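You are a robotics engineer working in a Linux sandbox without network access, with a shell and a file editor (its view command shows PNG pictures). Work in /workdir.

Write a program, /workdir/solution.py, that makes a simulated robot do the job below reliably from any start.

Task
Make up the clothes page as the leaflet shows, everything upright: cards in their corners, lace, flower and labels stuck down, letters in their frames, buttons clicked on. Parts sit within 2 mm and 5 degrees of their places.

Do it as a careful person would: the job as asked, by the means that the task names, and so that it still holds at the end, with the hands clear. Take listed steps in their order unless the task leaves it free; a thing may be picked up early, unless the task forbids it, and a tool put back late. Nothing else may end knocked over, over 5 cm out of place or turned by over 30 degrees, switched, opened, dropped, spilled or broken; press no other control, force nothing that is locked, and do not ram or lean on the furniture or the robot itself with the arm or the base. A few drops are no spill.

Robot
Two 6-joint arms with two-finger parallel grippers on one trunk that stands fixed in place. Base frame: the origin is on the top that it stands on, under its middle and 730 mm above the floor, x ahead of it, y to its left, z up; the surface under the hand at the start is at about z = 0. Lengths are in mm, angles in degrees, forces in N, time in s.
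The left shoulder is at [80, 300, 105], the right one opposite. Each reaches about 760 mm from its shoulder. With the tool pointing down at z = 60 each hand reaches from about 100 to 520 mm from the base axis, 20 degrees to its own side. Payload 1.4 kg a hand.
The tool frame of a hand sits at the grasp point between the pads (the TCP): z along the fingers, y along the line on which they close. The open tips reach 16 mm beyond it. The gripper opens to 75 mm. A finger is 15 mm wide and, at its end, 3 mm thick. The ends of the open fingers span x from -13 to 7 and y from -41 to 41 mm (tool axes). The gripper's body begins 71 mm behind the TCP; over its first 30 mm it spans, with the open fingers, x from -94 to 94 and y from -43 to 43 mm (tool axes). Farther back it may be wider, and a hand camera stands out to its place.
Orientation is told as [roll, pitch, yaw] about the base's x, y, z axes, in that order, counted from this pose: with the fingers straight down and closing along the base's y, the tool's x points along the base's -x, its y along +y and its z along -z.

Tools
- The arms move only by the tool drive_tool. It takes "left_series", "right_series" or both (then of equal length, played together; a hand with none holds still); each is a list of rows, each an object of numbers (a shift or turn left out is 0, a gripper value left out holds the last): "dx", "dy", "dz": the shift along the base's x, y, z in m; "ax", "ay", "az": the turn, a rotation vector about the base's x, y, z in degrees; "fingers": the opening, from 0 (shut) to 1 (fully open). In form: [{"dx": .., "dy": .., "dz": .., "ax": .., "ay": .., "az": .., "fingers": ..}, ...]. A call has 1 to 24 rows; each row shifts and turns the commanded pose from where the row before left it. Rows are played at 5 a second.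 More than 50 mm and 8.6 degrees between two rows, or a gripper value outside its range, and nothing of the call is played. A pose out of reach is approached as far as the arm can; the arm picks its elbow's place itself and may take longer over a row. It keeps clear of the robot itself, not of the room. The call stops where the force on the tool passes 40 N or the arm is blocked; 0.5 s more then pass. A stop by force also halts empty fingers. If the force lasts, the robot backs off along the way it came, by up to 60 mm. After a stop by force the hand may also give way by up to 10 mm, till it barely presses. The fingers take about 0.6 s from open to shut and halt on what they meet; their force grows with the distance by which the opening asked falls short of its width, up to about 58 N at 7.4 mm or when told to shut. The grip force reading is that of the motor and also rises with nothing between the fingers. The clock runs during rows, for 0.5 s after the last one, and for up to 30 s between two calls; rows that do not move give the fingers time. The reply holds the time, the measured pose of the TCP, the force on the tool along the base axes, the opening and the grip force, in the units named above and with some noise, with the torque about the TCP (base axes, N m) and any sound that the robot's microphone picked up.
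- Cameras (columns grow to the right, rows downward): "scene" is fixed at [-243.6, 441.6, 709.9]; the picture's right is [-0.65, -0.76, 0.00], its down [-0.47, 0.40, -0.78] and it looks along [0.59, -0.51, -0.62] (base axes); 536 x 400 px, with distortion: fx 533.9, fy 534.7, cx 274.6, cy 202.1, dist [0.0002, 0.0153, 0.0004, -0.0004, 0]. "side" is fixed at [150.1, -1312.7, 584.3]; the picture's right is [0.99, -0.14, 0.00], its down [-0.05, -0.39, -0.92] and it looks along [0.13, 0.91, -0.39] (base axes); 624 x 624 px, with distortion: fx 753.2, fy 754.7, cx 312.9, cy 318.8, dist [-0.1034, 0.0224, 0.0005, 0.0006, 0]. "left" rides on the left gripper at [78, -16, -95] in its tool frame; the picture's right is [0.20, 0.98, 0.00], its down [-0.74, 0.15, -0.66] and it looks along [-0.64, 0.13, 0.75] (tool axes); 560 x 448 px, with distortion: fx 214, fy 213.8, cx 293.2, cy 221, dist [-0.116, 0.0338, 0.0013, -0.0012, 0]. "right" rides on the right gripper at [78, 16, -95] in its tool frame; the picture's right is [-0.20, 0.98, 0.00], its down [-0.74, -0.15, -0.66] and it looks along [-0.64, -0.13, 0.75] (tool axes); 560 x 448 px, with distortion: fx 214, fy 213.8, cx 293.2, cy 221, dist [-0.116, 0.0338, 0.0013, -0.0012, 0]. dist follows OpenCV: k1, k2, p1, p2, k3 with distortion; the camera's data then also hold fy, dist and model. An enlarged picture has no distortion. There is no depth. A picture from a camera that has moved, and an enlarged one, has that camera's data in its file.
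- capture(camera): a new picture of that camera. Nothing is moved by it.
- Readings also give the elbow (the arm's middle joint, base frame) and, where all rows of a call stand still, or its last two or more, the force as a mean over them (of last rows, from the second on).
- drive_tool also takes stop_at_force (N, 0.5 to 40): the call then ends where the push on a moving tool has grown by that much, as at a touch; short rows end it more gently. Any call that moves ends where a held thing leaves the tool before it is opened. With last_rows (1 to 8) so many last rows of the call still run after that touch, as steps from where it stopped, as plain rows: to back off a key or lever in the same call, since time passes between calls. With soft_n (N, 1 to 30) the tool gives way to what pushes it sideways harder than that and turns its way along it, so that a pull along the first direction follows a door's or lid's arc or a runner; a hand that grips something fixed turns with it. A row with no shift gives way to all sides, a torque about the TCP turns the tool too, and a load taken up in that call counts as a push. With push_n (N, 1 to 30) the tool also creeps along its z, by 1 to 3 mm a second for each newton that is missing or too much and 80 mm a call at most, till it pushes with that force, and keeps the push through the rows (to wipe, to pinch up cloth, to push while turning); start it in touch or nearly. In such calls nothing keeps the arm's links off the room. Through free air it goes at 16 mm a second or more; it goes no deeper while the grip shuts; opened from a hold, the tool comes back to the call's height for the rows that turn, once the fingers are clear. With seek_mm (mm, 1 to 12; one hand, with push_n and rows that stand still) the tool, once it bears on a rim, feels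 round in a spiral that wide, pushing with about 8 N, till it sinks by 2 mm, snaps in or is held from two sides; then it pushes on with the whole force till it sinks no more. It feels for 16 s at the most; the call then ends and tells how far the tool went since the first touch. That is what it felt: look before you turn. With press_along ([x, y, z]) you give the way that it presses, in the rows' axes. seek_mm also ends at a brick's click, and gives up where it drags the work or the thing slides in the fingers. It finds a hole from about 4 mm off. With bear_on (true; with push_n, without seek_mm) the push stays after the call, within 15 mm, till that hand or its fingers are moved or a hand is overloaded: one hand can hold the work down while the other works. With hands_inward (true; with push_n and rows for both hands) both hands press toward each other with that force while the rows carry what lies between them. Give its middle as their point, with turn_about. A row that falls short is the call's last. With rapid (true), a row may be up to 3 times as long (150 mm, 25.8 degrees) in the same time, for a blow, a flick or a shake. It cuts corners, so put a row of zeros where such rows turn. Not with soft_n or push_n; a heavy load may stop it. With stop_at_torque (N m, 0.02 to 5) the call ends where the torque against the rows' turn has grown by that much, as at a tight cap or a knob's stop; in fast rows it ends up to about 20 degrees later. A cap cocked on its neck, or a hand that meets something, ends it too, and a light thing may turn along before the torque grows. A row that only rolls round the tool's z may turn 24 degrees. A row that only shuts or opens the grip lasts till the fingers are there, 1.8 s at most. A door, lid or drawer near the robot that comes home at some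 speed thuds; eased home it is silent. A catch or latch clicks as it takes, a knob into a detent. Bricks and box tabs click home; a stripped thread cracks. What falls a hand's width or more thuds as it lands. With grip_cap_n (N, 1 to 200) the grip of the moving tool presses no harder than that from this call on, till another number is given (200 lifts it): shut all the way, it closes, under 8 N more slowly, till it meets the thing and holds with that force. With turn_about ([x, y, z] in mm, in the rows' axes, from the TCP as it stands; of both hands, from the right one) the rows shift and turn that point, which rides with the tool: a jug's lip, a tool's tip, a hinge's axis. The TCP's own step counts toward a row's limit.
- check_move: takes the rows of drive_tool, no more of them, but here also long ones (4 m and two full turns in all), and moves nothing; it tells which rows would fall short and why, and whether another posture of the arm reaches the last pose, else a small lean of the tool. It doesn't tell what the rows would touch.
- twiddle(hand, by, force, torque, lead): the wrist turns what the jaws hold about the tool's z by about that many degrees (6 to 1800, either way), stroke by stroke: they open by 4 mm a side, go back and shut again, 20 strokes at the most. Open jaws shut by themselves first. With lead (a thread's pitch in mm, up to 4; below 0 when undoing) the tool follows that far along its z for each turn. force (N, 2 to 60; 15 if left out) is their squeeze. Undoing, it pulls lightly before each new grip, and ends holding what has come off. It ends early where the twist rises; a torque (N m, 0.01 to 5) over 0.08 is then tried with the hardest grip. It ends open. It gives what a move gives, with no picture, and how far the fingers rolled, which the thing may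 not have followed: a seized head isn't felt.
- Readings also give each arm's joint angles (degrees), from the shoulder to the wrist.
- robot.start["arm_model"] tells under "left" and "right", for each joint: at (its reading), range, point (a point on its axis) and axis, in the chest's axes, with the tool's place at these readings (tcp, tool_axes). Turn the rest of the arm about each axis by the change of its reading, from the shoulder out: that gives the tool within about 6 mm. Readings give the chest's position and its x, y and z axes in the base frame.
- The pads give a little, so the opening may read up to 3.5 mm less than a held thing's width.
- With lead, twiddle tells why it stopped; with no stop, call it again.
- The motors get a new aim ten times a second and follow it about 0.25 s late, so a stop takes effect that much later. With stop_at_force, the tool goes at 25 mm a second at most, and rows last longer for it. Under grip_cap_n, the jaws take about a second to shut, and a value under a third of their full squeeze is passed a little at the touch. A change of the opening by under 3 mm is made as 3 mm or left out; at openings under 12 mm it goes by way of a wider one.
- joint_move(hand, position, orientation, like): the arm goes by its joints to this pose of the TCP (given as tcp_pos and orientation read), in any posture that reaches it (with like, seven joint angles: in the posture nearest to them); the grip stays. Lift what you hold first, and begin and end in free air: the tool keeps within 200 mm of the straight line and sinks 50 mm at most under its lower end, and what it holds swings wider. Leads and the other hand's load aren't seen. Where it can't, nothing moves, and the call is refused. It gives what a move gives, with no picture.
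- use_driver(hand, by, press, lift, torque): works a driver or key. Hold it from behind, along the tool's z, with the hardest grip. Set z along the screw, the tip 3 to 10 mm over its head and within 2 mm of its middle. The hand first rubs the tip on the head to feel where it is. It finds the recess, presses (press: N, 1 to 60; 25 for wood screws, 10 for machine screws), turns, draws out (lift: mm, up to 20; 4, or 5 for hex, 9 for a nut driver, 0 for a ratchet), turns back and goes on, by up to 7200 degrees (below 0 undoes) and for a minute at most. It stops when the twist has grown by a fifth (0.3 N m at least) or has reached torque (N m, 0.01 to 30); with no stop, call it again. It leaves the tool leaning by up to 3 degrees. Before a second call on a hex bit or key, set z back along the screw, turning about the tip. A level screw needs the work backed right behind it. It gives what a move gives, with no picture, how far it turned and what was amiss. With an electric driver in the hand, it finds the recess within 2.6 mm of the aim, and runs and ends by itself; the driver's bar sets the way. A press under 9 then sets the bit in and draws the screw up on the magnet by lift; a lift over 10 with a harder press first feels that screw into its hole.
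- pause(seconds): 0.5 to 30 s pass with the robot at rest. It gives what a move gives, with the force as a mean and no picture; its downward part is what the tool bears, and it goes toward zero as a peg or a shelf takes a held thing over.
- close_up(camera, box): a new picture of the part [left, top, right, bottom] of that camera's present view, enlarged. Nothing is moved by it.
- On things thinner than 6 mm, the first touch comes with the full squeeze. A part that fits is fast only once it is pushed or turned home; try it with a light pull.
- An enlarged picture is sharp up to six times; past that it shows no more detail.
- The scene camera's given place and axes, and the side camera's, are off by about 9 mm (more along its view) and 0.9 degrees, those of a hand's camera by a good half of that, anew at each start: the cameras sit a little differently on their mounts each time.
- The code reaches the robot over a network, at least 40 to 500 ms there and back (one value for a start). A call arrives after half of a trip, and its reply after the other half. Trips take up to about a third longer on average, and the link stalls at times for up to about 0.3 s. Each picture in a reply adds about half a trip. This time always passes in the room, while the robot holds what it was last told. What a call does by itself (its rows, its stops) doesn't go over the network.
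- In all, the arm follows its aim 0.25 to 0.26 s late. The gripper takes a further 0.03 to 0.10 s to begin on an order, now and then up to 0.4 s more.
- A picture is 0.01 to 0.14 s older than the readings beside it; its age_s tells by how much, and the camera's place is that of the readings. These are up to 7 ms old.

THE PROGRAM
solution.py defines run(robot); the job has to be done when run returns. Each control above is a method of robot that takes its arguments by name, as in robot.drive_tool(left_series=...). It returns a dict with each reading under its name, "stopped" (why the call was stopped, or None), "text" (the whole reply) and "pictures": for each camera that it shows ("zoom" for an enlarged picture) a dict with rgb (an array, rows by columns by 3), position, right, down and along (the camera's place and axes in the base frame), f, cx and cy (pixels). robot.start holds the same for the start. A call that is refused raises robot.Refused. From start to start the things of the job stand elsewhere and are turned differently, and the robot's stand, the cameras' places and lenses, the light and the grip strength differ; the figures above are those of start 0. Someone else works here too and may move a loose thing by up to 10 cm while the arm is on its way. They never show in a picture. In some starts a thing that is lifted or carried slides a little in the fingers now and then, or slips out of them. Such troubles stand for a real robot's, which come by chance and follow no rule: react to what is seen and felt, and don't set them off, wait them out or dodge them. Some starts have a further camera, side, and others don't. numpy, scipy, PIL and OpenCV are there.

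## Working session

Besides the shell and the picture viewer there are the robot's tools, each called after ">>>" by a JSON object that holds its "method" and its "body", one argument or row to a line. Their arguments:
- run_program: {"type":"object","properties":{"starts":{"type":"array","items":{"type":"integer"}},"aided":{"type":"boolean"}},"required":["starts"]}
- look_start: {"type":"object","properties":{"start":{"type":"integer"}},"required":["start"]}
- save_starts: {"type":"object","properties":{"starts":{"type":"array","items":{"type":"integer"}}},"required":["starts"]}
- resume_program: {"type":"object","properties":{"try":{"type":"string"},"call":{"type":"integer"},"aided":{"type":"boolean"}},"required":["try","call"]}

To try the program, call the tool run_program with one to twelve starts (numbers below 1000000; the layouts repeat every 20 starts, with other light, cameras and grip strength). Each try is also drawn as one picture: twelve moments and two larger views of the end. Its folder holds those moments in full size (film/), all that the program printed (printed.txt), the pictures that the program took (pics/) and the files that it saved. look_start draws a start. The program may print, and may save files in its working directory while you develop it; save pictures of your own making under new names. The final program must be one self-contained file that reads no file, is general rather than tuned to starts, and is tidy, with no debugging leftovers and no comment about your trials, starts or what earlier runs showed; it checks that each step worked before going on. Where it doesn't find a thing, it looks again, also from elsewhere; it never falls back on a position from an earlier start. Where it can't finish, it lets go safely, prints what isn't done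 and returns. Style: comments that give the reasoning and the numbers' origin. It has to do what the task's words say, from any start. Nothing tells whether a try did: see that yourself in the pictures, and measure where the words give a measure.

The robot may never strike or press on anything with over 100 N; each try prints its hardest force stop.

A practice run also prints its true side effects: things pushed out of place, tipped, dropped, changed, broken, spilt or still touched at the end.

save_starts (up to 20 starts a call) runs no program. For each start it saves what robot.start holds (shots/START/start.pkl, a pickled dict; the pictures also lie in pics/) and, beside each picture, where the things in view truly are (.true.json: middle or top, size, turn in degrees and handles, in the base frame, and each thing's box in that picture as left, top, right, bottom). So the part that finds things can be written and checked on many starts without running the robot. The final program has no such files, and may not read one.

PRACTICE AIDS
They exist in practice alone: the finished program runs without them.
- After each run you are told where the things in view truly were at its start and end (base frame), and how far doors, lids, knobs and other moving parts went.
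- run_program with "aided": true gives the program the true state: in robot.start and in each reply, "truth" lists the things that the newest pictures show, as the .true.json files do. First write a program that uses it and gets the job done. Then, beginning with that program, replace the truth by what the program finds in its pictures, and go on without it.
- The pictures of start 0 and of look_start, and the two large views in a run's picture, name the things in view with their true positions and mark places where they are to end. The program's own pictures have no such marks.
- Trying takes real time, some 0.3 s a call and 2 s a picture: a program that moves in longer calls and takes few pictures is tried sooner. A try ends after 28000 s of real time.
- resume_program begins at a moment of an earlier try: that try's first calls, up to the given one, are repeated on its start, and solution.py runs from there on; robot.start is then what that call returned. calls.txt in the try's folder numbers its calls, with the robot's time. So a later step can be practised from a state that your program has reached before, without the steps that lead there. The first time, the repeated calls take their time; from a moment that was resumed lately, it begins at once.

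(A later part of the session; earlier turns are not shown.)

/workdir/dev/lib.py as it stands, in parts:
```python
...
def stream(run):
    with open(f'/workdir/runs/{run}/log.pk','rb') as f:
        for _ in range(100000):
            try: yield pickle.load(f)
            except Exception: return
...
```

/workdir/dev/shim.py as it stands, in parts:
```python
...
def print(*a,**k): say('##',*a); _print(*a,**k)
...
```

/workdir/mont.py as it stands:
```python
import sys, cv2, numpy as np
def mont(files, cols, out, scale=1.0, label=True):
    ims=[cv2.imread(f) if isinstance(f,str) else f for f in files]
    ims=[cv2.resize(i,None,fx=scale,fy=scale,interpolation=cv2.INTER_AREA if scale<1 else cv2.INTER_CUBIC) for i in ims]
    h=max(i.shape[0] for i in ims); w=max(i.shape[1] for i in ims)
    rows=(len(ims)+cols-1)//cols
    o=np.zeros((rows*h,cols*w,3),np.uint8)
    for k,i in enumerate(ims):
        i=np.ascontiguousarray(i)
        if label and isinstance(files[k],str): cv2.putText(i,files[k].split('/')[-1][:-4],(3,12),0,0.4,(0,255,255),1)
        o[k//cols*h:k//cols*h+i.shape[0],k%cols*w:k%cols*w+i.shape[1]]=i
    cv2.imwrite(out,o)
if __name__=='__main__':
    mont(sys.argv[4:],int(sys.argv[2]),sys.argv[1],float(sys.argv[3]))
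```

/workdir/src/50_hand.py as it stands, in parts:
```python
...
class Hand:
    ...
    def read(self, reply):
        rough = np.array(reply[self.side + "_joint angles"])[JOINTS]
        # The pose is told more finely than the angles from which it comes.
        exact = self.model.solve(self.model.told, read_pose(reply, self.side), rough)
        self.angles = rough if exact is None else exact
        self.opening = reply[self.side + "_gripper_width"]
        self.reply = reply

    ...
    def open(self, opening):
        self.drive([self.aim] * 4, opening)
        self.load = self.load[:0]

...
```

```bash
cd /workdir; cat src/60_plan.py src/65_move.py src/70_job.py
```

```text
# ---------------------------------------------------------------------------------------------
# Which hand takes a part how, and whether it has to be set down and taken anew on the way
# ---------------------------------------------------------------------------------------------

TIP_CLEARANCE = 1.2        # over a flat part's underside, which keeps the fingers off the glue
TILT_STEP = 5
SLACKS = {6: 0, 3.5: 1.5, 2: 6}    # room between an open finger and the part, and what it costs
MOVE_COST = 10             # all costs are in tenths of the bother of one more move

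Move = collections.namedtuple("Move", "hand index grasp width source slack target release final")


@functools.lru_cache
def grasps(kind):
    """Hand poses in a part's frame, indexed [way of closing, tilt, offset]; their widths and costs."""
    size, ways = SHAPES[kind].size, [rot(0, 0, yaw) for yaw in (0, 90, 180, 270)]
    if kind in ("tile", "button"):
        ways += [rot(0, 90, 0), rot(0, -90, 0)]
        # Fingers that reach past the middle hold best; shallow grips get into tight places.
        offsets = [((x, 0, depth), abs(x) + cost) for x in (0, -3, 3)
                   for depth, cost in ((2.5, 0), (0.5, 0.4), (-1.5, 2), (-3.5, 6))]
        upright = np.array([[pointing((0, 0, 0), 0, tilt) @ pose(offset) for offset, _ in offsets]
                            for tilt in range(0, 360, TILT_STEP)])
        costs = [cost for _, cost in offsets]
    else:
        pad = np.array([(x, 0, -h) for h in np.arange(0, 12, 0.5) for x in np.arange(FINGER_BACK - h, FINGER_FRONT, 0.4)])
        lowest = -size[2] / 2 + (6 if kind == "flower" else TIP_CLEARANCE)
        upright, shifts = [], (0, -2, 2, -4.5, 4.5)
        for tilt in range(-35, 36, TILT_STEP):
            hand = pointing((0, 0, 0), 0, tilt)
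            hand = raised(hand, lowest - apply(hand, pad)[:, 2].min())
            touching = apply(hand, pad)
            middle = touching[touching[:, 2] < size[2] / 2, 1].mean()
            upright.append([moved(hand, (0, shift - middle, 0)) for shift in shifts])
        costs = np.abs(shifts) / 2
    hands = np.array([pose(axes=way) @ upright for way in ways])
    widths = np.round(abs(hands[..., :3, 1]) @ size)
    return hands, widths, np.where(widths < FULL_OPENING - 12, costs, np.inf)


class Planner:
    def __init__(self, room, hands, part):
        self.hands, self.part = hands, part
        self.heights = room.heights(without=part)
        self.tight, self.wide = grown(self.heights, 2), grown(self.heights, 10)
        self.grasps, self.widths, self.costs = grasps(part.kind)

    def ease(self, frame, final=False):
        """What it costs each hand to use each grasp on the part at this pose, and the slack for it."""
        costs, slacks = np.full((len(self.hands), *self.widths.shape), np.inf), np.zeros(self.widths.shape)
        for width in np.unique(self.widths[np.isfinite(self.costs)]):
            usable = (self.widths == width) & (self.grasps[..., :3, 2] @ frame[2, :3] < -np.cos(42 * DEGREE))
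            if not usable.any():
                continue
            poses = frame @ self.grasps[usable]
            body = headroom(self.wide, poses, BODY)
            shut = headroom(self.tight, poses, jaws(width))
            rooms = np.minimum(shut, [headroom(self.tight, poses, jaws(width + 2 * slack)) for slack in SLACKS])
            cramped = np.where(rooms > 0.7, np.maximum(2.5 - rooms, 0) + np.c_[list(SLACKS.values())], np.inf)
            slacks[usable] = np.array(list(SLACKS))[cramped.argmin(axis=0)]
            tilt = np.degrees(np.arcsin(-poses[:, 2, 0]))
            # With the camera's side low, it looks into the hand's own shadow.
            cost = cramped.min(axis=0) + abs(tilt) / 12 + final * np.maximum(tilt - 15, 0) / 4
            cost += np.where(body > 4, np.maximum(12 - body, 0) / 3, np.inf)
            for k, hand in enumerate(self.hands):
                spare = np.minimum(hand.model.spare(poses), hand.model.spare(pose(UP * HOVER) @ poses))
                costs[k][usable] = cost + np.where(spare > 3, np.maximum(9 - spare, 0) / 3, np.inf)
        return costs, slacks

    def best_of(self, frames, final=False):
        """ease() over several (pose, cost) that would all do, and which one is best for each grasp."""
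        costs, slacks = zip(*(self.ease(frame, final) for frame, _ in frames))
        costs = np.array([cost + extra for cost, (_, extra) in zip(costs, frames)])
        choice = costs.argmin(axis=0)
        return costs.min(axis=0), lambda index: (frames[choice[index]][0], slacks[choice[index]][index[1:]])

    def spins(self, frame):
        """A button is the same however it is turned about its axis."""
        turns = range(0, 90, 10) if self.part.kind == "button" else (0,)
        return [(frame @ pose(axes=rot(0, 0, turn)), 0) for turn in turns]

    def rests(self):
        """Poses in which a tile or button may be set down: each way up, at a clear spot before
        each arm and at one between the arms."""
        feet = np.array([hand.foot() for hand in self.hands])
        level = grown(self.heights, 28) + grown(-self.heights, 28) == 0
        crowded = grown(self.heights, 115) - self.heights
        wishes = [foot + (-130 * hand.outward, 230) for foot, hand in zip(feet, self.hands)] + [feet.mean(axis=0) + (0, 75)]
        for wish in wishes:
            spots = sheet(wish - 120, wish + 120, 6).reshape(-1, 3)
            spots[:, 2] = under(self.heights, spots)
            usable = under(level, spots) & np.isin(spots[:, 2], (TABLE, MAT)) & (spots[:, 1] > feet[0, 1] + 50)
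            costs = np.where(usable, norm(spots[:, :2] - wish, axis=1) + 2 * under(crowded, spots), np.inf)
            spot = spots[costs.argmin()]
            x, y = min(spot[:2] - feet, key=norm)
            for axes in Rotation.create_group("O").as_matrix()[:24 * usable.any()]:
                frame = pose(spot, rot(0, 0, np.arctan2(y, x) / DEGREE) @ axes)
                yield raised(frame, spot[2] - foot_of(self.part, frame))

    def set_downs(self, rest):
        """ease() at a rest, and the same for getting there: the hand tilts too little to turn a
        part over, so it may let go of it on an edge, well short of where it would topple."""
        costs, slacks = self.ease(rest)
        most = (35 if abs(rest[2, 2]) > 0.5 else 20) // TILT_STEP
        tips = np.arange(-most, most + 1)
        tipped = np.array([np.roll(costs, -tip, axis=2) + (tip / 2) ** 2 + abs(tip) / 2 for tip in tips])
        choice = tips[tipped.argmin(axis=0)].astype(np.int8)

        def target(index):
            _, way, tilt, offset = index
            like = way, (tilt + choice[index]) % costs.shape[2], offset
            frame = rest @ self.grasps[like] @ inverse(self.grasps[index[1:]])
            return raised(frame, foot_of(self.part, rest) - foot_of(self.part, frame)), slacks[like]
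        return costs, tipped.min(axis=0) + norm(rest[:3, 3] - self.part.pose[:3, 3]) / 200, target

    def next_move(self, aside=False):
        """The first move of the cheapest way to the part's place, or just to a clear spot."""
        part = self.part
        # A part that is taken a little askew squares itself up between the fingers.
        skews = [(moved(part.pose, (0, 0, 0, 0, 0, yaw)), 8) for yaw in (-12, 12) if part.kind == "tile"]
        taking, source = self.best_of(self.spins(part.pose) + skews)
        taking = taking + self.costs + MOVE_COST
        for index in part.failed_grasps:
            taking[index[:2]] += 4
        placing, target = self.best_of(self.spins(part.place), final=True)
        options = [] if aside else [(taking + placing, target, True)]

        if part.tumbles and (aside or options[0][0].min() > 2.4 * MOVE_COST):
            rests = [self.set_downs(rest) for rest in self.rests()]
            remaining = np.zeros(len(rests))
            onward = placing
            for _ in range(0 if aside else 4):
                remaining = [(retaking + self.costs + onward).min() + MOVE_COST for retaking, _, _ in rests]
                onward = np.min([placing] + [laying + rest for (_, laying, _), rest in zip(rests, remaining)], axis=0)
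            options += [(taking + laying + rest, target, False) for (_, laying, target), rest in zip(rests, remaining)]

        costs, target, final = min(options, key=lambda option: option[0].min(), default=(taking + np.inf, None, None))
        if not np.isfinite(costs.min()):
            return None
        index = np.unravel_index(costs.argmin(), costs.shape)
        return Move(self.hands[index[0]], index, self.grasps[index[1:]], self.widths[index[1:]],
                    *source(index), *target(index), final)


# ---------------------------------------------------------------------------------------------
# One move of one part
# ---------------------------------------------------------------------------------------------

# Newtons. Cards buckle and the flower crushes in a hard grip; a button must not slip as it is pushed on.
GRIPS = {"card": 12, "lace": 15, "flower": 12, "label": 25, "tile": 30, "button": 50}
GLUE_PRESS, CLICK_PRESSES = 9, (10, 16, 22, 28, 33)


class Handling:
    def __init__(self, part, move):
        self.part, self.move, self.hand = part, move, move.hand
        self.held = None       # the part's pose in the hand frame
        self.taken_at = None

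    def carry_out(self):
        try:
            self.take()
            if self.move.final:
                self.put()
            else:
                self.lay(self.move.target @ self.move.grasp, foot_of(self.part, self.move.target), self.move.release)
        except Mishap:
            self.part.failed_grasps.append(self.move.index)
            self.get_clear()
            raise

    def take(self):
        hand, part, move = self.hand, self.part, self.move
        goal = move.source @ move.grasp
        hand.travel(raised(goal, HOVER), move.width + 2 * move.slack)
        hand.settle(raised(goal, part.corners()[:, 2].max() + 9 - goal[2, 3]))
        seen = track(hand.look(JAWS_BOX, part), part, part.pose, loosely(part, 0.2, 0.3), np.outer((-3, 0, 3), UP))
        if seen is None:
            raise Mishap("it is not where it was seen")
        source, part.pose = seen @ inverse(part.pose) @ move.source, seen
        hand.settle_within(source @ move.grasp, min(1.3, move.slack / 2), 0.7 if part.is_flat else 1)
        hand.shut(GRIPS[part.kind])
        if not -4 < hand.opening - move.width < 2:
            raise Mishap(f"the fingers closed to {hand.opening} mm on its {move.width} mm")

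        # The pads have centred and squared it, and it still lies at its known height.
        view, frame, meant = hand.look(JAWS_BOX, part), hand.frame(), inverse(move.grasp)
        guess = frame @ moved(meant, gap(meant, inverse(frame) @ source) * (1, 0, 1, 0, 1, 0))
        ties = firmness([9, 0.5, 9, 1, 9, 1], frame[:3, :3]) + loosely(part, 0.2, 3 if part.tumbles else 0.4)
        seen = track(view, part, guess, ties, np.zeros((1, 3)), 3)
        self.held = inverse(frame) @ (guess if seen is None else seen)
        self.taken_at = frame, foot_of(part, part.pose), move.slack
        hand.load, part.pose = part.corners(self.held), None
        hand.lift(HOVER)

    def holds(self):
        return self.held is not None and self.hand.opening > self.move.width - 5

    def watch(self):
        """The held part's pose in the hand frame, by a new picture."""
        hand, part = self.hand, self.part
        if not self.holds():
            raise Mishap("it slipped out of the fingers")
        view, frame = hand.look(JAWS_BOX, part), hand.frame()
        guess = frame @ self.held
        turning = 0.01 if part.kind == "flower" else 1
        for slid_by, turns in ((0, (0,)), (1, range(-30, 31, 5))):
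            doubts = np.r_[1 + 4 * slid_by, 0.5, 0.2 + 4 * slid_by, turning * np.array([0.5, 1 + 14 * slid_by, 0.5])]
            seen = track(view, part, guess, firmness(doubts, frame[:3, :3]), np.outer(turns, frame[:3, 1]), 3 + 9 * slid_by)
            if seen is not None and slid_by:
                self.held = inverse(frame) @ seen
            if seen is not None and (slid_by or norm(gap(guess, seen) / (1, 1, 1, 2, 2, 2)) < 1.3):
                return inverse(frame) @ seen
        raise Mishap("it can't be made out between the fingers")

    def put(self):
        hand, part = self.hand, self.part
        place = self.move.target
        if part.base:
            # What it is glued on has a little play; half way suits both that and the page.
            place = moved(place, gap(part.place, part.base.pose @ inverse(part.base.place) @ part.place)
                          * (0.5, 0.5, 0, 0, 0, 0.5))
        hand.travel(raised(place @ self.move.grasp, HOVER))
        for _ in range(4):
            hand.lower(self.line_up(place) + 4)
            if self.seat(place):
                break
            hand.lift(12)
        else:
            raise Mishap("it does not go in")
        self.let_go(self.move.release)
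        if part.base and part.is_flat:
            self.press_down(place)

    def line_up(self, place):
        """Brings the part to just over its place, from where lower() will land it. Gives its height."""
        hand, part = self.hand, self.part
        # The height at which it first meets something, and the gap kept above that.
        meets, clear = (0, 3.4) if part.base else (STUD_HEIGHT if part.kind == "button" else RIM_HEIGHT, 2.8)
        hand.settle(raised(place, meets + 10) @ inverse(self.watch()))
        for attempt in range(10):
            held, descent = self.watch(), hand.descent()
            now = hand.frame() @ held
            height = now[2, 3] - place[2, 3]
            miss = gap(moved(now, descent * (height - meets)), place)
            if height < meets + clear + 2.5 and norm(miss[:2]) < 0.45 + 0.05 * attempt and (part.tumbles or abs(miss[5]) < 0.6):
                return height
            hand.settle(moved(raised(place, meets), -descent * clear) @ inverse(held))
        raise Mishap("it can't be lined up with its place")

    def seat(self, place):
        """Presses the part home. Gives False if it is not in."""
        hand, part, resting = self.hand, self.part, self.hand.aim
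        if part.base:
            part.fast = True      # glue holds from the first touch, so it must not be lifted again
            hand.press(resting, GLUE_PRESS)
        elif part.kind == "button":
            for force in CLICK_PRESSES:
                hand.press(resting, force)
                if "click" in hand.reply["text"]:
                    part.fast = True
                    break
        else:
            hand.press(resting, 3)
        hand.press(resting, -2)
        if part.base or part.kind == "button":
            return part.fast
        held = self.watch()
        miss = gap(place, hand.frame() @ held)
        return norm(miss[:2]) < 1.5 and miss[2] < 1.3

    def let_go(self, slack):
        self.hand.open(self.move.width + 2 * slack)
        self.part.pose, self.held = self.hand.frame() @ self.held, None
        self.hand.lift(HOVER)

    def press_down(self, place):
        """Presses a glued part down with the fingertips."""
        hand = self.hand
        goal = pose(place[:3, 3], (place @ self.move.grasp)[:3, :3])
        tips = apply(goal, [(FINGER_FRONT, 0, 0), (FINGER_BACK, 0, 0)])
        tip = tips[tips[:, 2] < tips[:, 2].min() + 0.5].mean(axis=0)
        goal = moved(goal, place[:3, 3] + UP * self.part.size[2] / 2 - tip)
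        hand.open(6)
        hand.settle(moved(goal, -6 * hand.descent()))
        hand.lower(hand.frame()[2, 3] - goal[2, 3] + 4)
        resting = hand.aim
        hand.press(resting, GLUE_PRESS)
        hand.press(resting, -2)
        hand.lift(HOVER)

    def lay(self, goal, level, slack):
        """Sets the part down on that level, with the hand at about this pose."""
        hand = self.hand
        goal = raised(goal, level - foot_of(self.part, goal @ self.held))
        hand.travel(raised(goal, HOVER))
        hand.settle(moved(goal, -7 * hand.descent()))
        hand.lower(hand.frame()[2, 3] - goal[2, 3] + 1.5)
        self.let_go(slack)

    def get_clear(self):
        """After a mishap: what is still held goes back to where it lay, and the hand rises."""
        hand, part = self.hand, self.part
        for _ in range(3):
            try:
                if self.holds() and not (part.fast and part.kind not in ("card", "tile")):
                    hand.lift(20)
                    self.lay(*self.taken_at)
                elif self.held is not None:
                    self.let_go(self.move.release)
                else:
                    hand.open(max(hand.opening + 4, self.move.width + 2 * self.move.slack))
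                    hand.lift(HOVER)
                return
            except Mishap as mishap:
                print(f"{part.name}: {mishap}")


# ---------------------------------------------------------------------------------------------
# The job
# ---------------------------------------------------------------------------------------------

# Pictures of these spots from 210 mm up cover the mat and the table round it.
SURVEY = [np.array([side * x, y, MAT], float) for side in (-1, 1)
          for x, y in ((100, 140), (130, -10), (130, -150), (360, -150), (360, 0), (330, 150))]
ALL_SIDES = (0, 90, 180, 270)
STEPS = (("card",), ("lace",), ("flower",), ("label",), ("tile",), ("button",))


class Job:
    def __init__(self, robot):
        self.parts = kit()
        self.room = Room(self.parts)
        self.hands = [Hand(robot, side, self.room) for side in ("right", "left")]

    def use(self, hand):
        """The arms share the page, so the one that isn't needed goes out of the way."""
        for other in self.hands:
            if other is not hand:
                other.park()
        return hand

    def get_ready(self):
        for hand in self.hands:
            self.use(hand).calibrate()
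        feet = [hand.foot() for hand in self.hands]
        # The arms' own bases, and the foot of the camera mast behind them.
        for foot in feet + [np.mean(feet, axis=0) - (0, 60)]:
            self.room.add(foot + 46 * circle(16), 110)
        for spot in SURVEY:
            self.scan(self.go_look(spot, 210, (0,)), spot)

    def go_look(self, spot, height, yaws, slant=0.35):
        """Brings a camera over a spot, from one of these sides if it can be had. Gives the hand."""
        for sides in (yaws, ALL_SIDES):
            options = [(*hand.vantage(spot, height, sides, slant), hand) for hand in self.hands]
            cost, goal, hand = min(options, key=lambda option: option[0] + 12 * option[2].parked)
            if np.isfinite(cost):
                self.use(hand).travel(goal, 12 if height > 150 else 60)
                return hand
        return None

    def scan(self, hand, spot):
        """Takes a wide picture; forgets the parts that have gone and looks into what may be a missing one."""
        if hand is None:
            return
        view = hand.look()
        self.room.note(view)
        for part in self.parts:
            if part.pose is not None and not part.done and unit(view.camera[:3, 3] - part.pose[:3, 3])[2] > 0.64:
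                colours, seen = view.sample(part.pose[:3, 3] + sheet((-4, -4), (4, 4), 1))
                if (seen * likeness(colours.mean(axis=0), MAT_TINT)).mean() > 0.5:
                    part.pose = None
        for part, point in candidates(view, self.room, spot):
            self.identify(hand, part, point, 12 if part.is_flat else 8)

    def identify(self, hand, part, point, reach):
        """Looks for a part near a point in an enlarged picture."""
        view = hand.look(hand.box(point, norm(part.size) / 2 + reach / 2), part)
        near_stand = not part.tumbles and (part.stand is None or norm((point - part.stand)[:2]) < part.size[0] / 2)
        # A grasp that closed on nothing may mean that it lies lower than was thought.
        for on_stand in ((True, False), (False, True))[len(part.failed_grasps) % 3 == 2] if near_stand else (False,):
            part.pose = recognise(view, self.room, part, point, reach, on_stand)
            if part.pose is not None:
                if on_stand and part.stand is None:
                    part.stand = part.pose[:3, 3]
                    self.room.add(part.corners(), STAND)
                if part.tumbles:
                    part.top_known = find_top(view, part)
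                break
        return view

    def inspect(self, part):
        """Looks closely at where a part was last seen."""
        spot, normal = part.pose[:3, 3].copy(), part.pose[:3, 2]
        spot[2] = min(spot[2], under(self.room.heights(without=part), spot) + 10)
        if abs(normal[2]) < 0.7:
            yaw = np.arctan2(normal[0], -normal[1]) / DEGREE
            hand = self.go_look(spot, 125, (yaw, yaw + 180), 0.7)
        else:
            hand = self.go_look(spot, 135, ALL_SIDES)
        if hand is None:
            raise Mishap("it lies out of reach")
        self.scan(hand, spot)
        if part.pose is not None and norm((part.pose[:3, 3] - spot)[:2]) < 1:
            view = self.identify(hand, part, spot, 8)
            if part.pose is None:
                self.scan(hand, spot)
            elif part.is_flat and not len(part.marks):
                learn_print(view, part)
        if part.pose is None:
            self.identify(hand, part, spot, 50)

    def locate(self, part):
        """Finds out where a part lies now, looking from more and more places if need be."""
        last = part.place[:3, 3] if part.pose is None else part.pose[:3, 3]
        if part.pose is not None:
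            self.inspect(part)
        for yaws, spot in itertools.product(((-60, 60), (0,)), sorted([last] + SURVEY, key=lambda spot: norm(spot - last))):
            if part.pose is not None:
                return
            self.scan(self.go_look(spot, 190, yaws), spot)
            if part.pose is not None:
                self.inspect(part)

    @staticmethod
    def in_place(part):
        if part.pose is None or not (part.fast and part.top_known):
            return False
        miss = gap(part.place, part.pose)
        turn = np.arccos(min(part.pose[2, 2], 1)) / DEGREE if part.kind == "button" else norm(miss[3:])
        # Corners and frames leave under a millimetre of play; what is further out sits on their rim.
        return norm(miss[:2]) < (2 if part.base else 1.6) and abs(miss[2]) < 1.5 and turn < 5

    def move(self, part, aside=False):
        """Makes the part's next move. Gives False if there is none."""
        move = Planner(self.room, self.hands, part).next_move(aside or not part.top_known)
        if move is not None:
            self.use(move.hand)
            Handling(part, move).carry_out()
        return move is not None

    def make_room(self, part):
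        """Moves a tile or button that lies close to the part, or to its place, out of the way."""
        for other in self.parts:
            if other.tumbles and not other.done and other is not part and other.pose is not None:
                if min(norm((other.pose - frame)[:2, 3]) for frame in (part.pose, part.place)) < norm(part.size) / 2 + 25:
                    self.locate(other)
                    if other.pose is not None and self.move(other, aside=True):
                        return True
        return False

    def place(self, part):
        """Looks and moves by turns until the part is seen in its place."""
        for _ in range(8):
            try:
                self.locate(part)
                part.done = self.in_place(part)
                stuck = part.fast and part.kind not in ("card", "tile")
                if part.done or stuck or part.pose is None or not (self.move(part) or self.make_room(part)):
                    return
            except Mishap as mishap:
                print(f"{part.name}: {mishap}")

    def make_up(self):
        for kinds in STEPS:
            for part in [part for part in self.parts if part.kind in kinds] * 2:
                if not part.done and (part.base is None or part.base.done):
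                    self.place(part)


def run(robot):
    job = Job(robot)
    try:
        job.get_ready()
        job.make_up()
        job.use(None)
    except (Mishap, robot.Refused) as trouble:
        print("Gave up:", trouble)
    left = [part.name for part in job.parts if not part.done]
    print("Not done: " + ", ".join(left) if left else "The page is made up.")
```

```bash
cd /workdir; cat build.sh lg show; ls dev runs shots; cat dev/guard.py dev/shim.py dev/lib.py dev/plantest.py
```

```text
#!/bin/sh
# usage: build.sh [dev files...]
cat src/*.py "$@" > solution.py && python -m py_compile solution.py
#!/bin/sh
# usage: lg run from to [grep -v pattern]
grep -v "joints allow a turn about the tool's z of: [^'\"]*\"\] None" runs/$1/log.txt | sed "s/\"\(left\|right\) joints allow[^\"]*\"//; s/  */ /g; s/\[ /[/g; s/ \]/]/g; s/\.\([] ]\)/\1/g; s/-0\([] ]\)/0\1/g" | grep -v "text \[, .stops so far[^,]*,[^,]*\] None" | awk -v a=$2 -v b=$3 '$1>=a && $1<=b' | grep -Ev "${4:-zzzz}" | cut -c1-190
#!/usr/bin/env python
# usage: sh run n n n [run n ...] [w=420] [c=3]
exec(open('/workdir/dev/lib.py').read())
A=[a for a in sys.argv[1:] if '=' not in a]; O=dict(a.split('=') for a in sys.argv[1:] if '=' in a); R={}
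for a in A:
    if '_' in a: r=R.setdefault(a,[])
    else: r.append(int(a))
M([shot(v,ev,int(O.get('w',420)),float(O.get('g',1.25))) for run,ns in R.items() for v,room,ev in replay(run,ns)],int(O.get('c',3)))
dev:
base0.py
buttons.py
e1.py
e2.py
e3.py
e4.py
e5.py
e6.py
e7.py
e8.py
err0.pkl
faces.pkl
guard.py
lib.py
plantest.py
shim.py
shim0.py
v10.pkl
vis0.py

runs:
002_start12
003_start0
004_start0
004_start3
005_start0
006_start0
006_start3
007_start0
008_start0
008_start3
008_start5
008_start6
009_start0
009_start14
009_start3
009_start6
010_start1
010_start12
010_start14
010_start16
010_start18
010_start2
010_start6
010_start7
010_start9
011_start0
011_start5

shots:
0
1
10
11
12
13
14
15
16
17
18
19
2
3
4
5
6
7
8
9

import threading as _th, time as _time, os as _os, sys as _sys, faulthandler as _fh
_BEAT=[_time.process_time()]; _T0=_time.time(); _LIMIT=[3300]; _ONKILL=[]
def _watch():
    while True:
        _th.Event().wait(5)
        if _time.process_time()-_BEAT[0]>90 or _time.time()-_T0>_LIMIT[0]:
            print('WATCHDOG',round(_time.time()-_T0),flush=True)
            try:
                import traceback
                for f in _sys._current_frames().values(): print(''.join(traceback.format_stack(f)[-4:]),flush=True)
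                for f in _ONKILL: f()
            finally: _os._exit(1)
_th.Thread(target=_watch,daemon=True).start()

import pickle, time, traceback
np.set_printoptions(precision=1, suppress=True, linewidth=200)
LOGF=open('log.pk','wb'); TXT=open('log.txt','w'); TAG=[('ready',)]; N=[0]; JOB=[]; _print=print
def say(*a): _print(f'{N[0]:4d}',*a,file=TXT,flush=True)
def print(*a,**k): say('##',*a); _print(*a,**k)
def dump(**e): pickle.dump(dict(e,n=N[0],tag=TAG[0]),LOGF); LOGF.flush()
class _Robot:
    def __init__(s,r): s.r=r; s.start=r.start; s.Refused=r.Refused; s.last=None
    def __getattr__(s,k):
        def call(**a):
            s.last=r=getattr(s.r,k)(**a); N[0]+=1; _BEAT[0]=time.process_time()
            if k in('drive_tool','joint_move'):
                x=[l for l in r['text'].split('\n') if l and not l.startswith(('left_','right_','chest','t:'))]
                if x or r['stopped']: say('   text',x,r['stopped'])
            return r
        return call
def wrap(cls,name,after=None,before=None):
    f=getattr(cls,name) if cls else globals()[name]
    def g(*a,**k):
        if before: before(*a,**k)
        r=f(*a,**k)
        if after: after(r,*a,**k)
        return r
    if cls: setattr(cls,name,g)
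    else: globals()[name]=g
def P6(F): return None if F is None else np.r_[F[:3,3],turn_of(F)]
def _looked(v,s,*a,**k):
    d=dict(v.__dict__); d.pop('clear'); d.pop('relief'); d['rgb']=cv2.imencode('.jpg',v.rgb,[1,96,cv2.IMWRITE_JPEG_SAMPLING_FACTOR,cv2.IMWRITE_JPEG_SAMPLING_FACTOR_444])[1]
    s.view=v; dump(kind='pic',side=s.side,aim=s.aim.copy(),q=s.angles.copy(),view=d,w=s.opening,errors=s.model.errors.copy(),tips=s.model.fingertips.copy(),drift=s.drift,truth=s.robot.last.get('truth'),poses=[p.pose for p in s.room.parts])
wrap(Hand,'look',_looked)
wrap(Hand,'read',lambda r,s,rep: dump(kind='move',side=s.side,q=s.angles.copy(),reply={k:v for k,v in dict(rep).items() if k not in('pictures','text','arm_model')}))
wrap(Hand,'drive',lambda r,s,*a,**k: dump(kind='aim',side=s.side,q=s.angles.copy(),aim=s.aim.copy()))
wrap(Hand,'calibrate',lambda r,s: say('cal',s.side,len(s.model.sightings),s.foot()))
wrap(Hand,'shut',lambda r,s,f: say('   shut',s.opening,s.reply[s.side+'_gripper_force']))
wrap(Hand,'lower',lambda r,s,d: say(f'   lower {d:.1f} F',s.reply.get(s.side+'_mean force'),'at',s.frame()[:3,3]))
wrap(Hand,'press',lambda r,s,q,f: say(f'   press {f} F',s.reply.get(s.side+'_mean force'),'at',s.frame()[:3,3]))
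wrap(Job,'identify',lambda r,j,h,p,pt,reach: say('  id',p.name,pt,reach,'->',P6(p.pose),p.top_known,'dots',r.dots))
wrap(None,'recognise',lambda r,v,room,p,*a: dump(kind='rec',part=p.name,args=a,out=r,marks=p.marks if p.is_flat else None))
def _tracked(r,v,p,F,*a):
    dump(kind='track',part=p.name,args=(F,*a),out=r,marks=p.marks if p.is_flat else None,top=p.top_known)
    if r is None or norm(gap(F,r))>1.3: say('    track',None if r is None else gap(F,r))
wrap(None,'track',_tracked)
wrap(Handling,'watch',lambda r,h: say('   watch',gap(h.move.target,h.hand.frame()@r),'dots',h.hand.view.dots))
def _move(h):
    m=h.move; tl=lambda F:int(round(np.degrees(np.arcsin(-(F@m.grasp)[2,0])))); TAG[0]=(h.part.name,)
    say(' MOVE',h.part.name,m.hand.side,'tilt',tl(m.source),tl(m.target),'idx',*m.index,'slack',m.slack,m.release,'final' if m.final else m.target[:3,3])
wrap(Handling,'carry_out',None,_move)
def _placed(r,j,p): say('PLACED' if p.done else 'FAILED',p.name,None if p.pose is None else gap(p.place,p.pose),'t',j.hands[0].reply['t'])
wrap(Job,'place',_placed,lambda j,p:TAG.__setitem__(0,(p.name,)))
def _ready(r,j): say('missing',[p.name for p in j.parts if p.pose is None]); dump(kind='room',fixed=np.float16(j.room.fixed),clutter=np.float16(j.room.clutter))
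wrap(Job,'get_ready',_ready,lambda j:JOB.append(j))
_run=run
def run(robot):
    pickle.dump({k:v for k,v in dict(robot.start).items()},open('start.pkl','wb')); r=_Robot(robot)
    try:
        _run(r); j=JOB[0]; TAG[0]=('end',)
        h=j.go_look(np.zeros(3),230,(0,),0.15); v=h.look(h.box(np.zeros(3),125))
        cv2.imwrite('end.png',v.at(v.rgb,v.project(sheet((-110,-110),(110,110),.4,6)[::-1]))[...,::-1]); j.use(None)
    except Exception: print(traceback.format_exc()[-900:])
    _print('calls',N[0],'cpu',round(time.process_time()),'wall',round(time.time()-_T0))
import os
os.environ['OMP_NUM_THREADS']=os.environ['OPENBLAS_NUM_THREADS']='1'
import sys, glob, pickle, time, json; sys.path[:0]=['/workdir/dev','/workdir']
for f in sorted(glob.glob('/workdir/src/*.py')): exec(compile(open(f).read(),f,'exec'))
from mont import mont
for f in glob.glob('/workdir/v/a.png'): os.remove(f)
from vis0 import grid as gridlab, save, load
np.set_printoptions(precision=2, suppress=True, linewidth=170)
def start(i): return pickle.load(open(f'/workdir/shots/{i}/start.pkl','rb'))
def orth(v,F,x0,x1,y0,y1,res,step=None,lab=1,gain=1):
    o=cv2.remap(v.rgb,np.float32(v.project(apply(F,sheet((x0,y0),(x1,y1),res)[::-1]))),None,cv2.INTER_CUBIC)
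    o=np.clip(o*float(gain),0,255).astype(np.uint8)
    return gridlab(o,x0,y1,res,step,lab) if step else o
def M(ims,cols,out='a.png',scale=1.0): mont([np.ascontiguousarray(i[...,::-1]) for i in ims],cols,'/workdir/v/'+out,scale)
def views7():
    log=load('007_start0'); S=start(0); E=pickle.load(open('/workdir/dev/err0.pkl','rb')); V={}; models={}
    for s in E: models[s]=ArmModel(S,s); models[s].errors=E[s]
    for k,e in enumerate(log):
        if e['kind']!='pic': continue
        m=models[e['side']]; q=m.solve(m.told,camera_pose(e['pic'])@inverse(m.mount),e['q']); c,sl=m.camera(q); v=View(e['pic'],c)
        v.n=fit_dots(v,find_dots(v,104),np.linalg.inv(m.scatter(sl))); v.e=e; V[k]=v
        if e['tag']=='n': last=v
        elif not v.n and last.n: v.camera=last.camera
    return V,models
def getview(e):
    v=View.__new__(View); v.__dict__.update(e['view']); v.rgb=cv2.imdecode(v.rgb,1); v.clear=np.ones(v.rgb.shape[:2],np.uint8); v.e=e; v.relief=FLOOR; return v
FLOOR=Room([]).floor
S10=(1,2,6,7,9,12,14,16,18)
def pics(run,*t): return [getview(e) for e in load(run) if e['kind']=='pic' and tuple(e['tag'][:len(t)])==t]
def truth(s):
    T=pickle.load(open(f'/workdir/runs/010_start{s}/start.pkl','rb'))['truth']; Y=[t for t in T if t['name']=='style card'][0]['centre'][1]-205
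    return [dict(t,p=np.array([Y-t['centre'][1],t['centre'][0]-336.5,t['centre'][2]-22.])) for t in T]
def prepared(run):
    V=pics(run); W={}; Tp={}
    for side in ('left','right'):
        mine=[v for v in V if v.e['side']==side]
        t=[v for v in mine if v.e['tag']==('tips',)][0]; Tp[side]=measure_fingertips(t,t.e['tips'],t.e['w'])
        for v in mine: v.tips=Tp[side]; hide_gripper(v,Tp[side],v.e['w'])
        w=np.median([page_white(v) for v in mine if v.e['tag']==('cal',) and v.dots],axis=0)
        for v in mine: v.white=w
    return V
NAMES='outfit floral style brands lace flower grey red black C L O T H E S'.split()
def draw(v,part,F,crop=True,txt='',size=240,gain=1.3):
    i=np.clip(v.rgb*float(gain),0,255).astype(np.uint8); p,r=part.edges(apply(inverse(F),v.camera[:3,3])); px=v.project(apply(F,p[:,0]))
    c=(px.max(0)+px.min(0))/2; h=(px.max(0)-px.min(0)).max()*.65; k=size/2/h
    i=cv2.warpAffine(i,np.array([[k,0,size/2-k*c[0]],[0,k,size/2-k*c[1]]]),(size,size))
    for q,b in zip((px-c)*k+size/2,r): i[int(round(q[1])),int(round(q[0]))]=((255,255,0),(0,255,255),(0,0,255))[b]
    cv2.putText(i,txt,(2,12),0,.42,(255,255,255),1); return i
def cached():
    f='/tmp/v10.pkl'
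    if not os.path.exists(f): pickle.dump({s:[(v.tips,v.white) for v in prepared(f'010_start{s}')] for s in S10},open(f,'wb'))
    C=pickle.load(open(f,'rb'))
    for s in S10:
        V=pics(f'010_start{s}')
        for v,(t,w) in zip(V,C[s]):
            v.tips,v.white=t,w
            if v.e['tag'][0]!='cal': hide_gripper(v,t,v.e['w'])
        yield s,V,truth(s)
def stream(run):
    with open(f'/workdir/runs/{run}/log.pk','rb') as f:
        for _ in range(100000):
            try: yield pickle.load(f)
            except Exception: return
def replay(run,ns=None,pred=None):
    """yields (view, room, events) for pictures numbered ns"""
    P=kit(); room=Room(P); cur=None; ev=[]
    def make():
        v=getview(cur); hide_gripper(v,cur['tips'],cur['w']); v.n=cur['n']
        for p,F in zip(P,cur['poses']): p.pose=F
        v.part=None
        for e in ev:
            v.part=p=[p for p in P if p.name==e['part']][0]
            if e['marks'] is not None: p.marks=e['marks']
            p.top_known=e.get('top',True)
        v.relief=room.heights(v.part); return v,room,ev
    ok=lambda: cur is not None and (ns is None or cur['n'] in ns) and (pred is None or pred(cur,ev))
    for e in stream(run):
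        if e['kind']=='room': room.fixed,room.clutter=np.float32(e['fixed']),np.float32(e['clutter'])
        if e['kind'] in('rec','track'): ev.append(e)
        if e['kind']=='pic':
            if ok(): yield make()
            cur,ev=e,[]
            if ns is not None and e['n']>max(ns): return
    if ok(): yield make()
def shot(v,ev,w=420,gain=1.25):
    i=np.clip(v.rgb*gain,0,255).astype(np.uint8); k=w/i.shape[1]; i=cv2.resize(i,None,fx=k,fy=k,interpolation=cv2.INTER_AREA)
    for e in ev[-1:]:
        F=e['out'] if e['out'] is not None else e['args'][0] if e['kind']=='track' else None
        if F is not None:
            p,r=v.part.edges(apply(inverse(F),v.camera[:3,3]))
            for q in (v.project(apply(F,p[:,0]))+.5)*k-.5:
                x,y=np.int32(np.round(q))
                if 0<=x<i.shape[1] and 0<=y<i.shape[0]: i[y,x]=(255,255,0) if e['out'] is not None else (255,0,0)
    cv2.putText(i,f'{v.n} {v.part.name if v.part else ""}',(2,12),0,.45,(0,255,255),1); return i
exec(open('/workdir/dev/lib.py').read())
class R: pass
E={}
for e in load('010_start1'):
    if e['kind']=='pic': E[e['side']]=(e['errors'],e['tips'])
def setup(s):
    r=R(); r.start=start(s); T=json.load(open(sorted(glob.glob(f'/workdir/shots/{s}/pics/*true.json'))[0]))['things']
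    Y=[t for t in T if t['name']=='style card'][0]['centre'][1]-205
    J=Job(r)
    for h in J.hands: h.model.errors[:3]=(Y+45,-6.5,0)
    feet=[h.foot() for h in J.hands]
    for foot in feet + [np.mean(feet, axis=0) - (0, 60)]: J.room.add(foot + 46 * circle(16), 110)
    G=sheet(MAP_LOW,MAP_HIGH,1); J.room.clutter=np.float32(TABLE+np.where(abs(G[...,0])<212,1.8*np.maximum(G[...,1]-198,0),0))
    for p,t in zip(J.parts,T):
        p.pose=pose((Y-t['centre'][1],t['centre'][0]-336.5,t['centre'][2]-22. if p.tumbles else STAND+p.size[2]/2),rot(0,0,t['yaw']+90)@rot(t['tilt'],0,0))
        if not p.tumbles: J.room.add(p.corners(),STAND)
    return J,Y
if __name__=='__main__':
  for s in map(int,sys.argv[1:]):
    J,Y=setup(s); out=[]; t0=time.time()
    from buttons import BUT
    for p,b in zip(J.parts[16:],BUT.get(s,[])): p.pose=pose((*b,under(J.room.floor,np.array(b))+5))
    for p in J.parts:
        if p.pose is None: continue
        o=p.name[-1] if p.tumbles else p.name[:4]
        for k in range(5):
            m=Planner(J.room,J.hands,p).next_move()
            if m is None: o+=f' NONE{p.pose[:3,3]}'; break
            tl=lambda F:int(round(np.degrees(np.arcsin(-(F@m.grasp)[2,0]))))
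            o+=f' {m.hand.side[0]}{tl(m.source)}/{tl(m.target)}'+('' if m.slack==6 else f's{m.slack}')+(f'o{m.index[3]}' if m.index[3] else '')
            if m.final: break
            c=m.target[:3,:3]; i=abs(c[2]).argmax(); a=c[:,i]*np.sign(c[2,i]); ax=np.cross(a,UP)
            F=moved(m.target,np.r_[0,0,0,unit(ax)*np.degrees(np.arcsin(norm(ax)))]); p.pose=raised(F,foot_of(p,m.target)-foot_of(p,F)); o+=f't{np.degrees(np.arcsin(norm(ax))):.0f}@{F[0,3]:.0f},{F[1,3]:.0f}'
        p.pose=p.place; out.append(o)
    print(s,Y,f'{time.time()-t0:.0f}s',' | '.join(out))
```

```bash
cd /workdir; grep -l joint_move dev/*.py; grep -n "fell short" runs/011_start*/log.txt | head -30; cat > /tmp/c.py <<'E'
exec(open('/workdir/dev/lib.py').read())
np.set_printoptions(precision=1)
for run in ('011_start0','011_start5'):
    ev=[e for e in stream(run) if e['kind']=='aim']
    k=[i for i,e in enumerate(ev) if abs(e['q']-e['aim']).max()>3.5 and e['tag'][0][:6]!='button'][:1]
    for i in k:
        for e in ev[i-3:i+8]: print(run,e['n'],e['side'],e['aim'],e['q']-e['aim'])
E
python /tmp/c.py; tail -3 runs/011_start5/printed.txt
```

```text
dev/shim.py
runs/011_start0/log.txt:273: 308 ## brands card: the right arm fell short of its goal
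runs/011_start0/log.txt:275: 309 ## brands card: the right arm fell short of its goal
runs/011_start0/log.txt:303: 358 ## brands card: the right arm fell short of its goal
runs/011_start0/log.txt:305: 359 ## brands card: the right arm fell short of its goal
runs/011_start0/log.txt:333: 408 ## brands card: the right arm fell short of its goal
runs/011_start0/log.txt:335: 409 ## brands card: the right arm fell short of its goal
runs/011_start0/log.txt:359: 451 ## brands card: the left arm fell short of its goal
runs/011_start0/log.txt:389: 501 ## brands card: the right arm fell short of its goal
runs/011_start0/log.txt:391: 502 ## brands card: the right arm fell short of its goal
runs/011_start0/log.txt:442: 577 ## lace: the left arm fell short of its goal
runs/011_start0/log.txt:456: 598 ## lace: the left arm fell short of its goal
runs/011_start0/log.txt:463: 608 ## lace: the right arm fell short of its goal
runs/011_start0/log.txt:490: 654 ## lace: the right arm fell short of its goal
runs/011_start0/log.txt:492: 655 ## lace: the right arm fell short of its goal
runs/011_start0/log.txt:519: 701 ## lace: the right arm fell short of its goal
runs/011_start0/log.txt:521: 702 ## lace: the right arm fell short of its goal
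runs/011_start0/log.txt:583: 808 ## lace: the right arm fell short of its goal
runs/011_start0/log.txt:585: 809 ## lace: the right arm fell short of its goal
runs/011_start0/log.txt:638: 886 ## letter C: the right arm fell short of its goal
runs/011_start0/log.txt:646: 892 ## letter C: the right arm fell short of its goal
runs/011_start0/log.txt:883:1107 ## letter L: the right arm fell short of its goal
runs/011_start0/log.txt:912:1133 ## letter L: the right arm fell short of its goal
runs/011_start0/log.txt:1292:1502 ## letter S: the right arm fell short of its goal
runs/011_start0/log.txt:1720:1863 ## button 1: the right arm fell short of its goal
runs/011_start0/log.txt:1793:1935 ## button 2: the right arm fell short of its goal
runs/011_start5/log.txt:350: 457 ## lace: the left arm fell short of its goal
runs/011_start5/log.txt:1153:1223 ## letter O: the left arm fell short of its goal
runs/011_start5/log.txt:1535:1546 ## button 1: the right arm fell short of its goal
runs/011_start5/log.txt:1549:1558 ## button 1: the left arm fell short of its goal
runs/011_start5/log.txt:1589:1595 ## button 2: the left arm fell short of its goal
011_start0 303 left [-45.1 -15.4 109.8  68.1  91.5  -2.3] [ 0.4  0.8 -1.3  1.   0.5  0.3]
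011_start0 304 right [-24.1  18.1  86.5  72.2  90.6 -23.7] [ 0.  -0.4  0.5 -0.4  0.4  0.9]
011_start0 306 right [-40.4  -9.7 116.1  70.7  90.6 -40. ] [ 1.   0.8 -0.4  0.4  0.3  1. ]
011_start0 308 right [-16.7  48.6  34.1  84.4  92.8  13.7] [-0.3  1.1 -1.2 -4.6 -0.4  0. ]
011_start0 309 right [ 32.6  -1.  106.   71.2  90.8  93.1] [ 1.2 -1.3  2.   0.7 -4.3  0.9]
011_start0 310 right [ 32.6  -1.  106.   71.2  90.8  93.1] [ 0.5 -1.1  1.1  0.2 -0.9  0.3]
011_start0 312 right [  8.9   0.6 106.2  69.7  90.6  69.3] [ 0.4 -0.4  0.5  0.3 -0.4  0.2]
011_start0 314 right [ 17.6 -30.5 128.6  78.3  90.7  78. ] [-0.6  0.3 -1.1  0.2 -0.5 -0.7]
011_start0 316 right [ 48.8  30.3  68.   77.8  91.  109.2] [ 0.1 -1.5  2.  -1.3 -0.5  0.1]
011_start0 318 right [70.2 38.1 55.6 82.4 91.3 10.7] [-0.3  0.4 -1.7  1.3 -0.5  0.2]
011_start0 320 right [10.  36.5 58.8 81.1 90.6 70.4] [ 0.5  0.1 -0.4  0.2 -0.  -0. ]
011_start5 450 left [-6.8 39.4 50.9 84.8 99.1 46.3] [ 0.2  0.1 -1.3  0.7 -0.3  0. ]
011_start5 452 left [  1.7  11.9  94.9  74.1  91.2 -64.9] [ 0.3  1.  -0.8  0.1  0.3  1. ]
011_start5 455 left [  2.8 -21.3 124.9  77.3  91.2 -63.8] [ 0.6  0.8 -0.9 -0.4  0.3  0.8]
011_start5 457 left [ 48.5  41.8  38.6  82.8 102.6  25.5] [-0.2  1.6 -4.2  2.3 -0.3 -0.2]
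011_start5 458 left [ 39.8  30.3  66.3  83.8  91.6 108.2] [ 0.4  1.5 -0.3 -0.4  0.4 -0.2]
011_start5 460 left [-45.8 -16.  111.3  71.5  91.1  -7.1] [ 0.8  0.1  0.9 -0.4  0.7  0.9]
011_start5 461 right [17.4 11.4 94.7 80.6 89.6 80.5] [ 0.1  0.1  0.3 -0.3 -0.2 -0.1]
011_start5 463 right [19.6 44.2 38.5 84.2 86.2 -6.4] [-0.1  0.  -1.1  0.7  0.4  0.1]
011_start5 465 right [-46.5 -16.  111.9  77.2  89.    2. ] [ 1.   0.4  0.  -0.4  0.2  1. ]
011_start5 466 left [ 37.6  27.9  72.4  80.   91.6 -29. ] [ 0.2 -0.4  1.3 -1.2  0.1  0.7]
011_start5 468 left [ 18.1  34.6  62.6  83.5  91.3 101.5] [ 0.4  0.1  0.5 -0.3  0.  -0.1]
```

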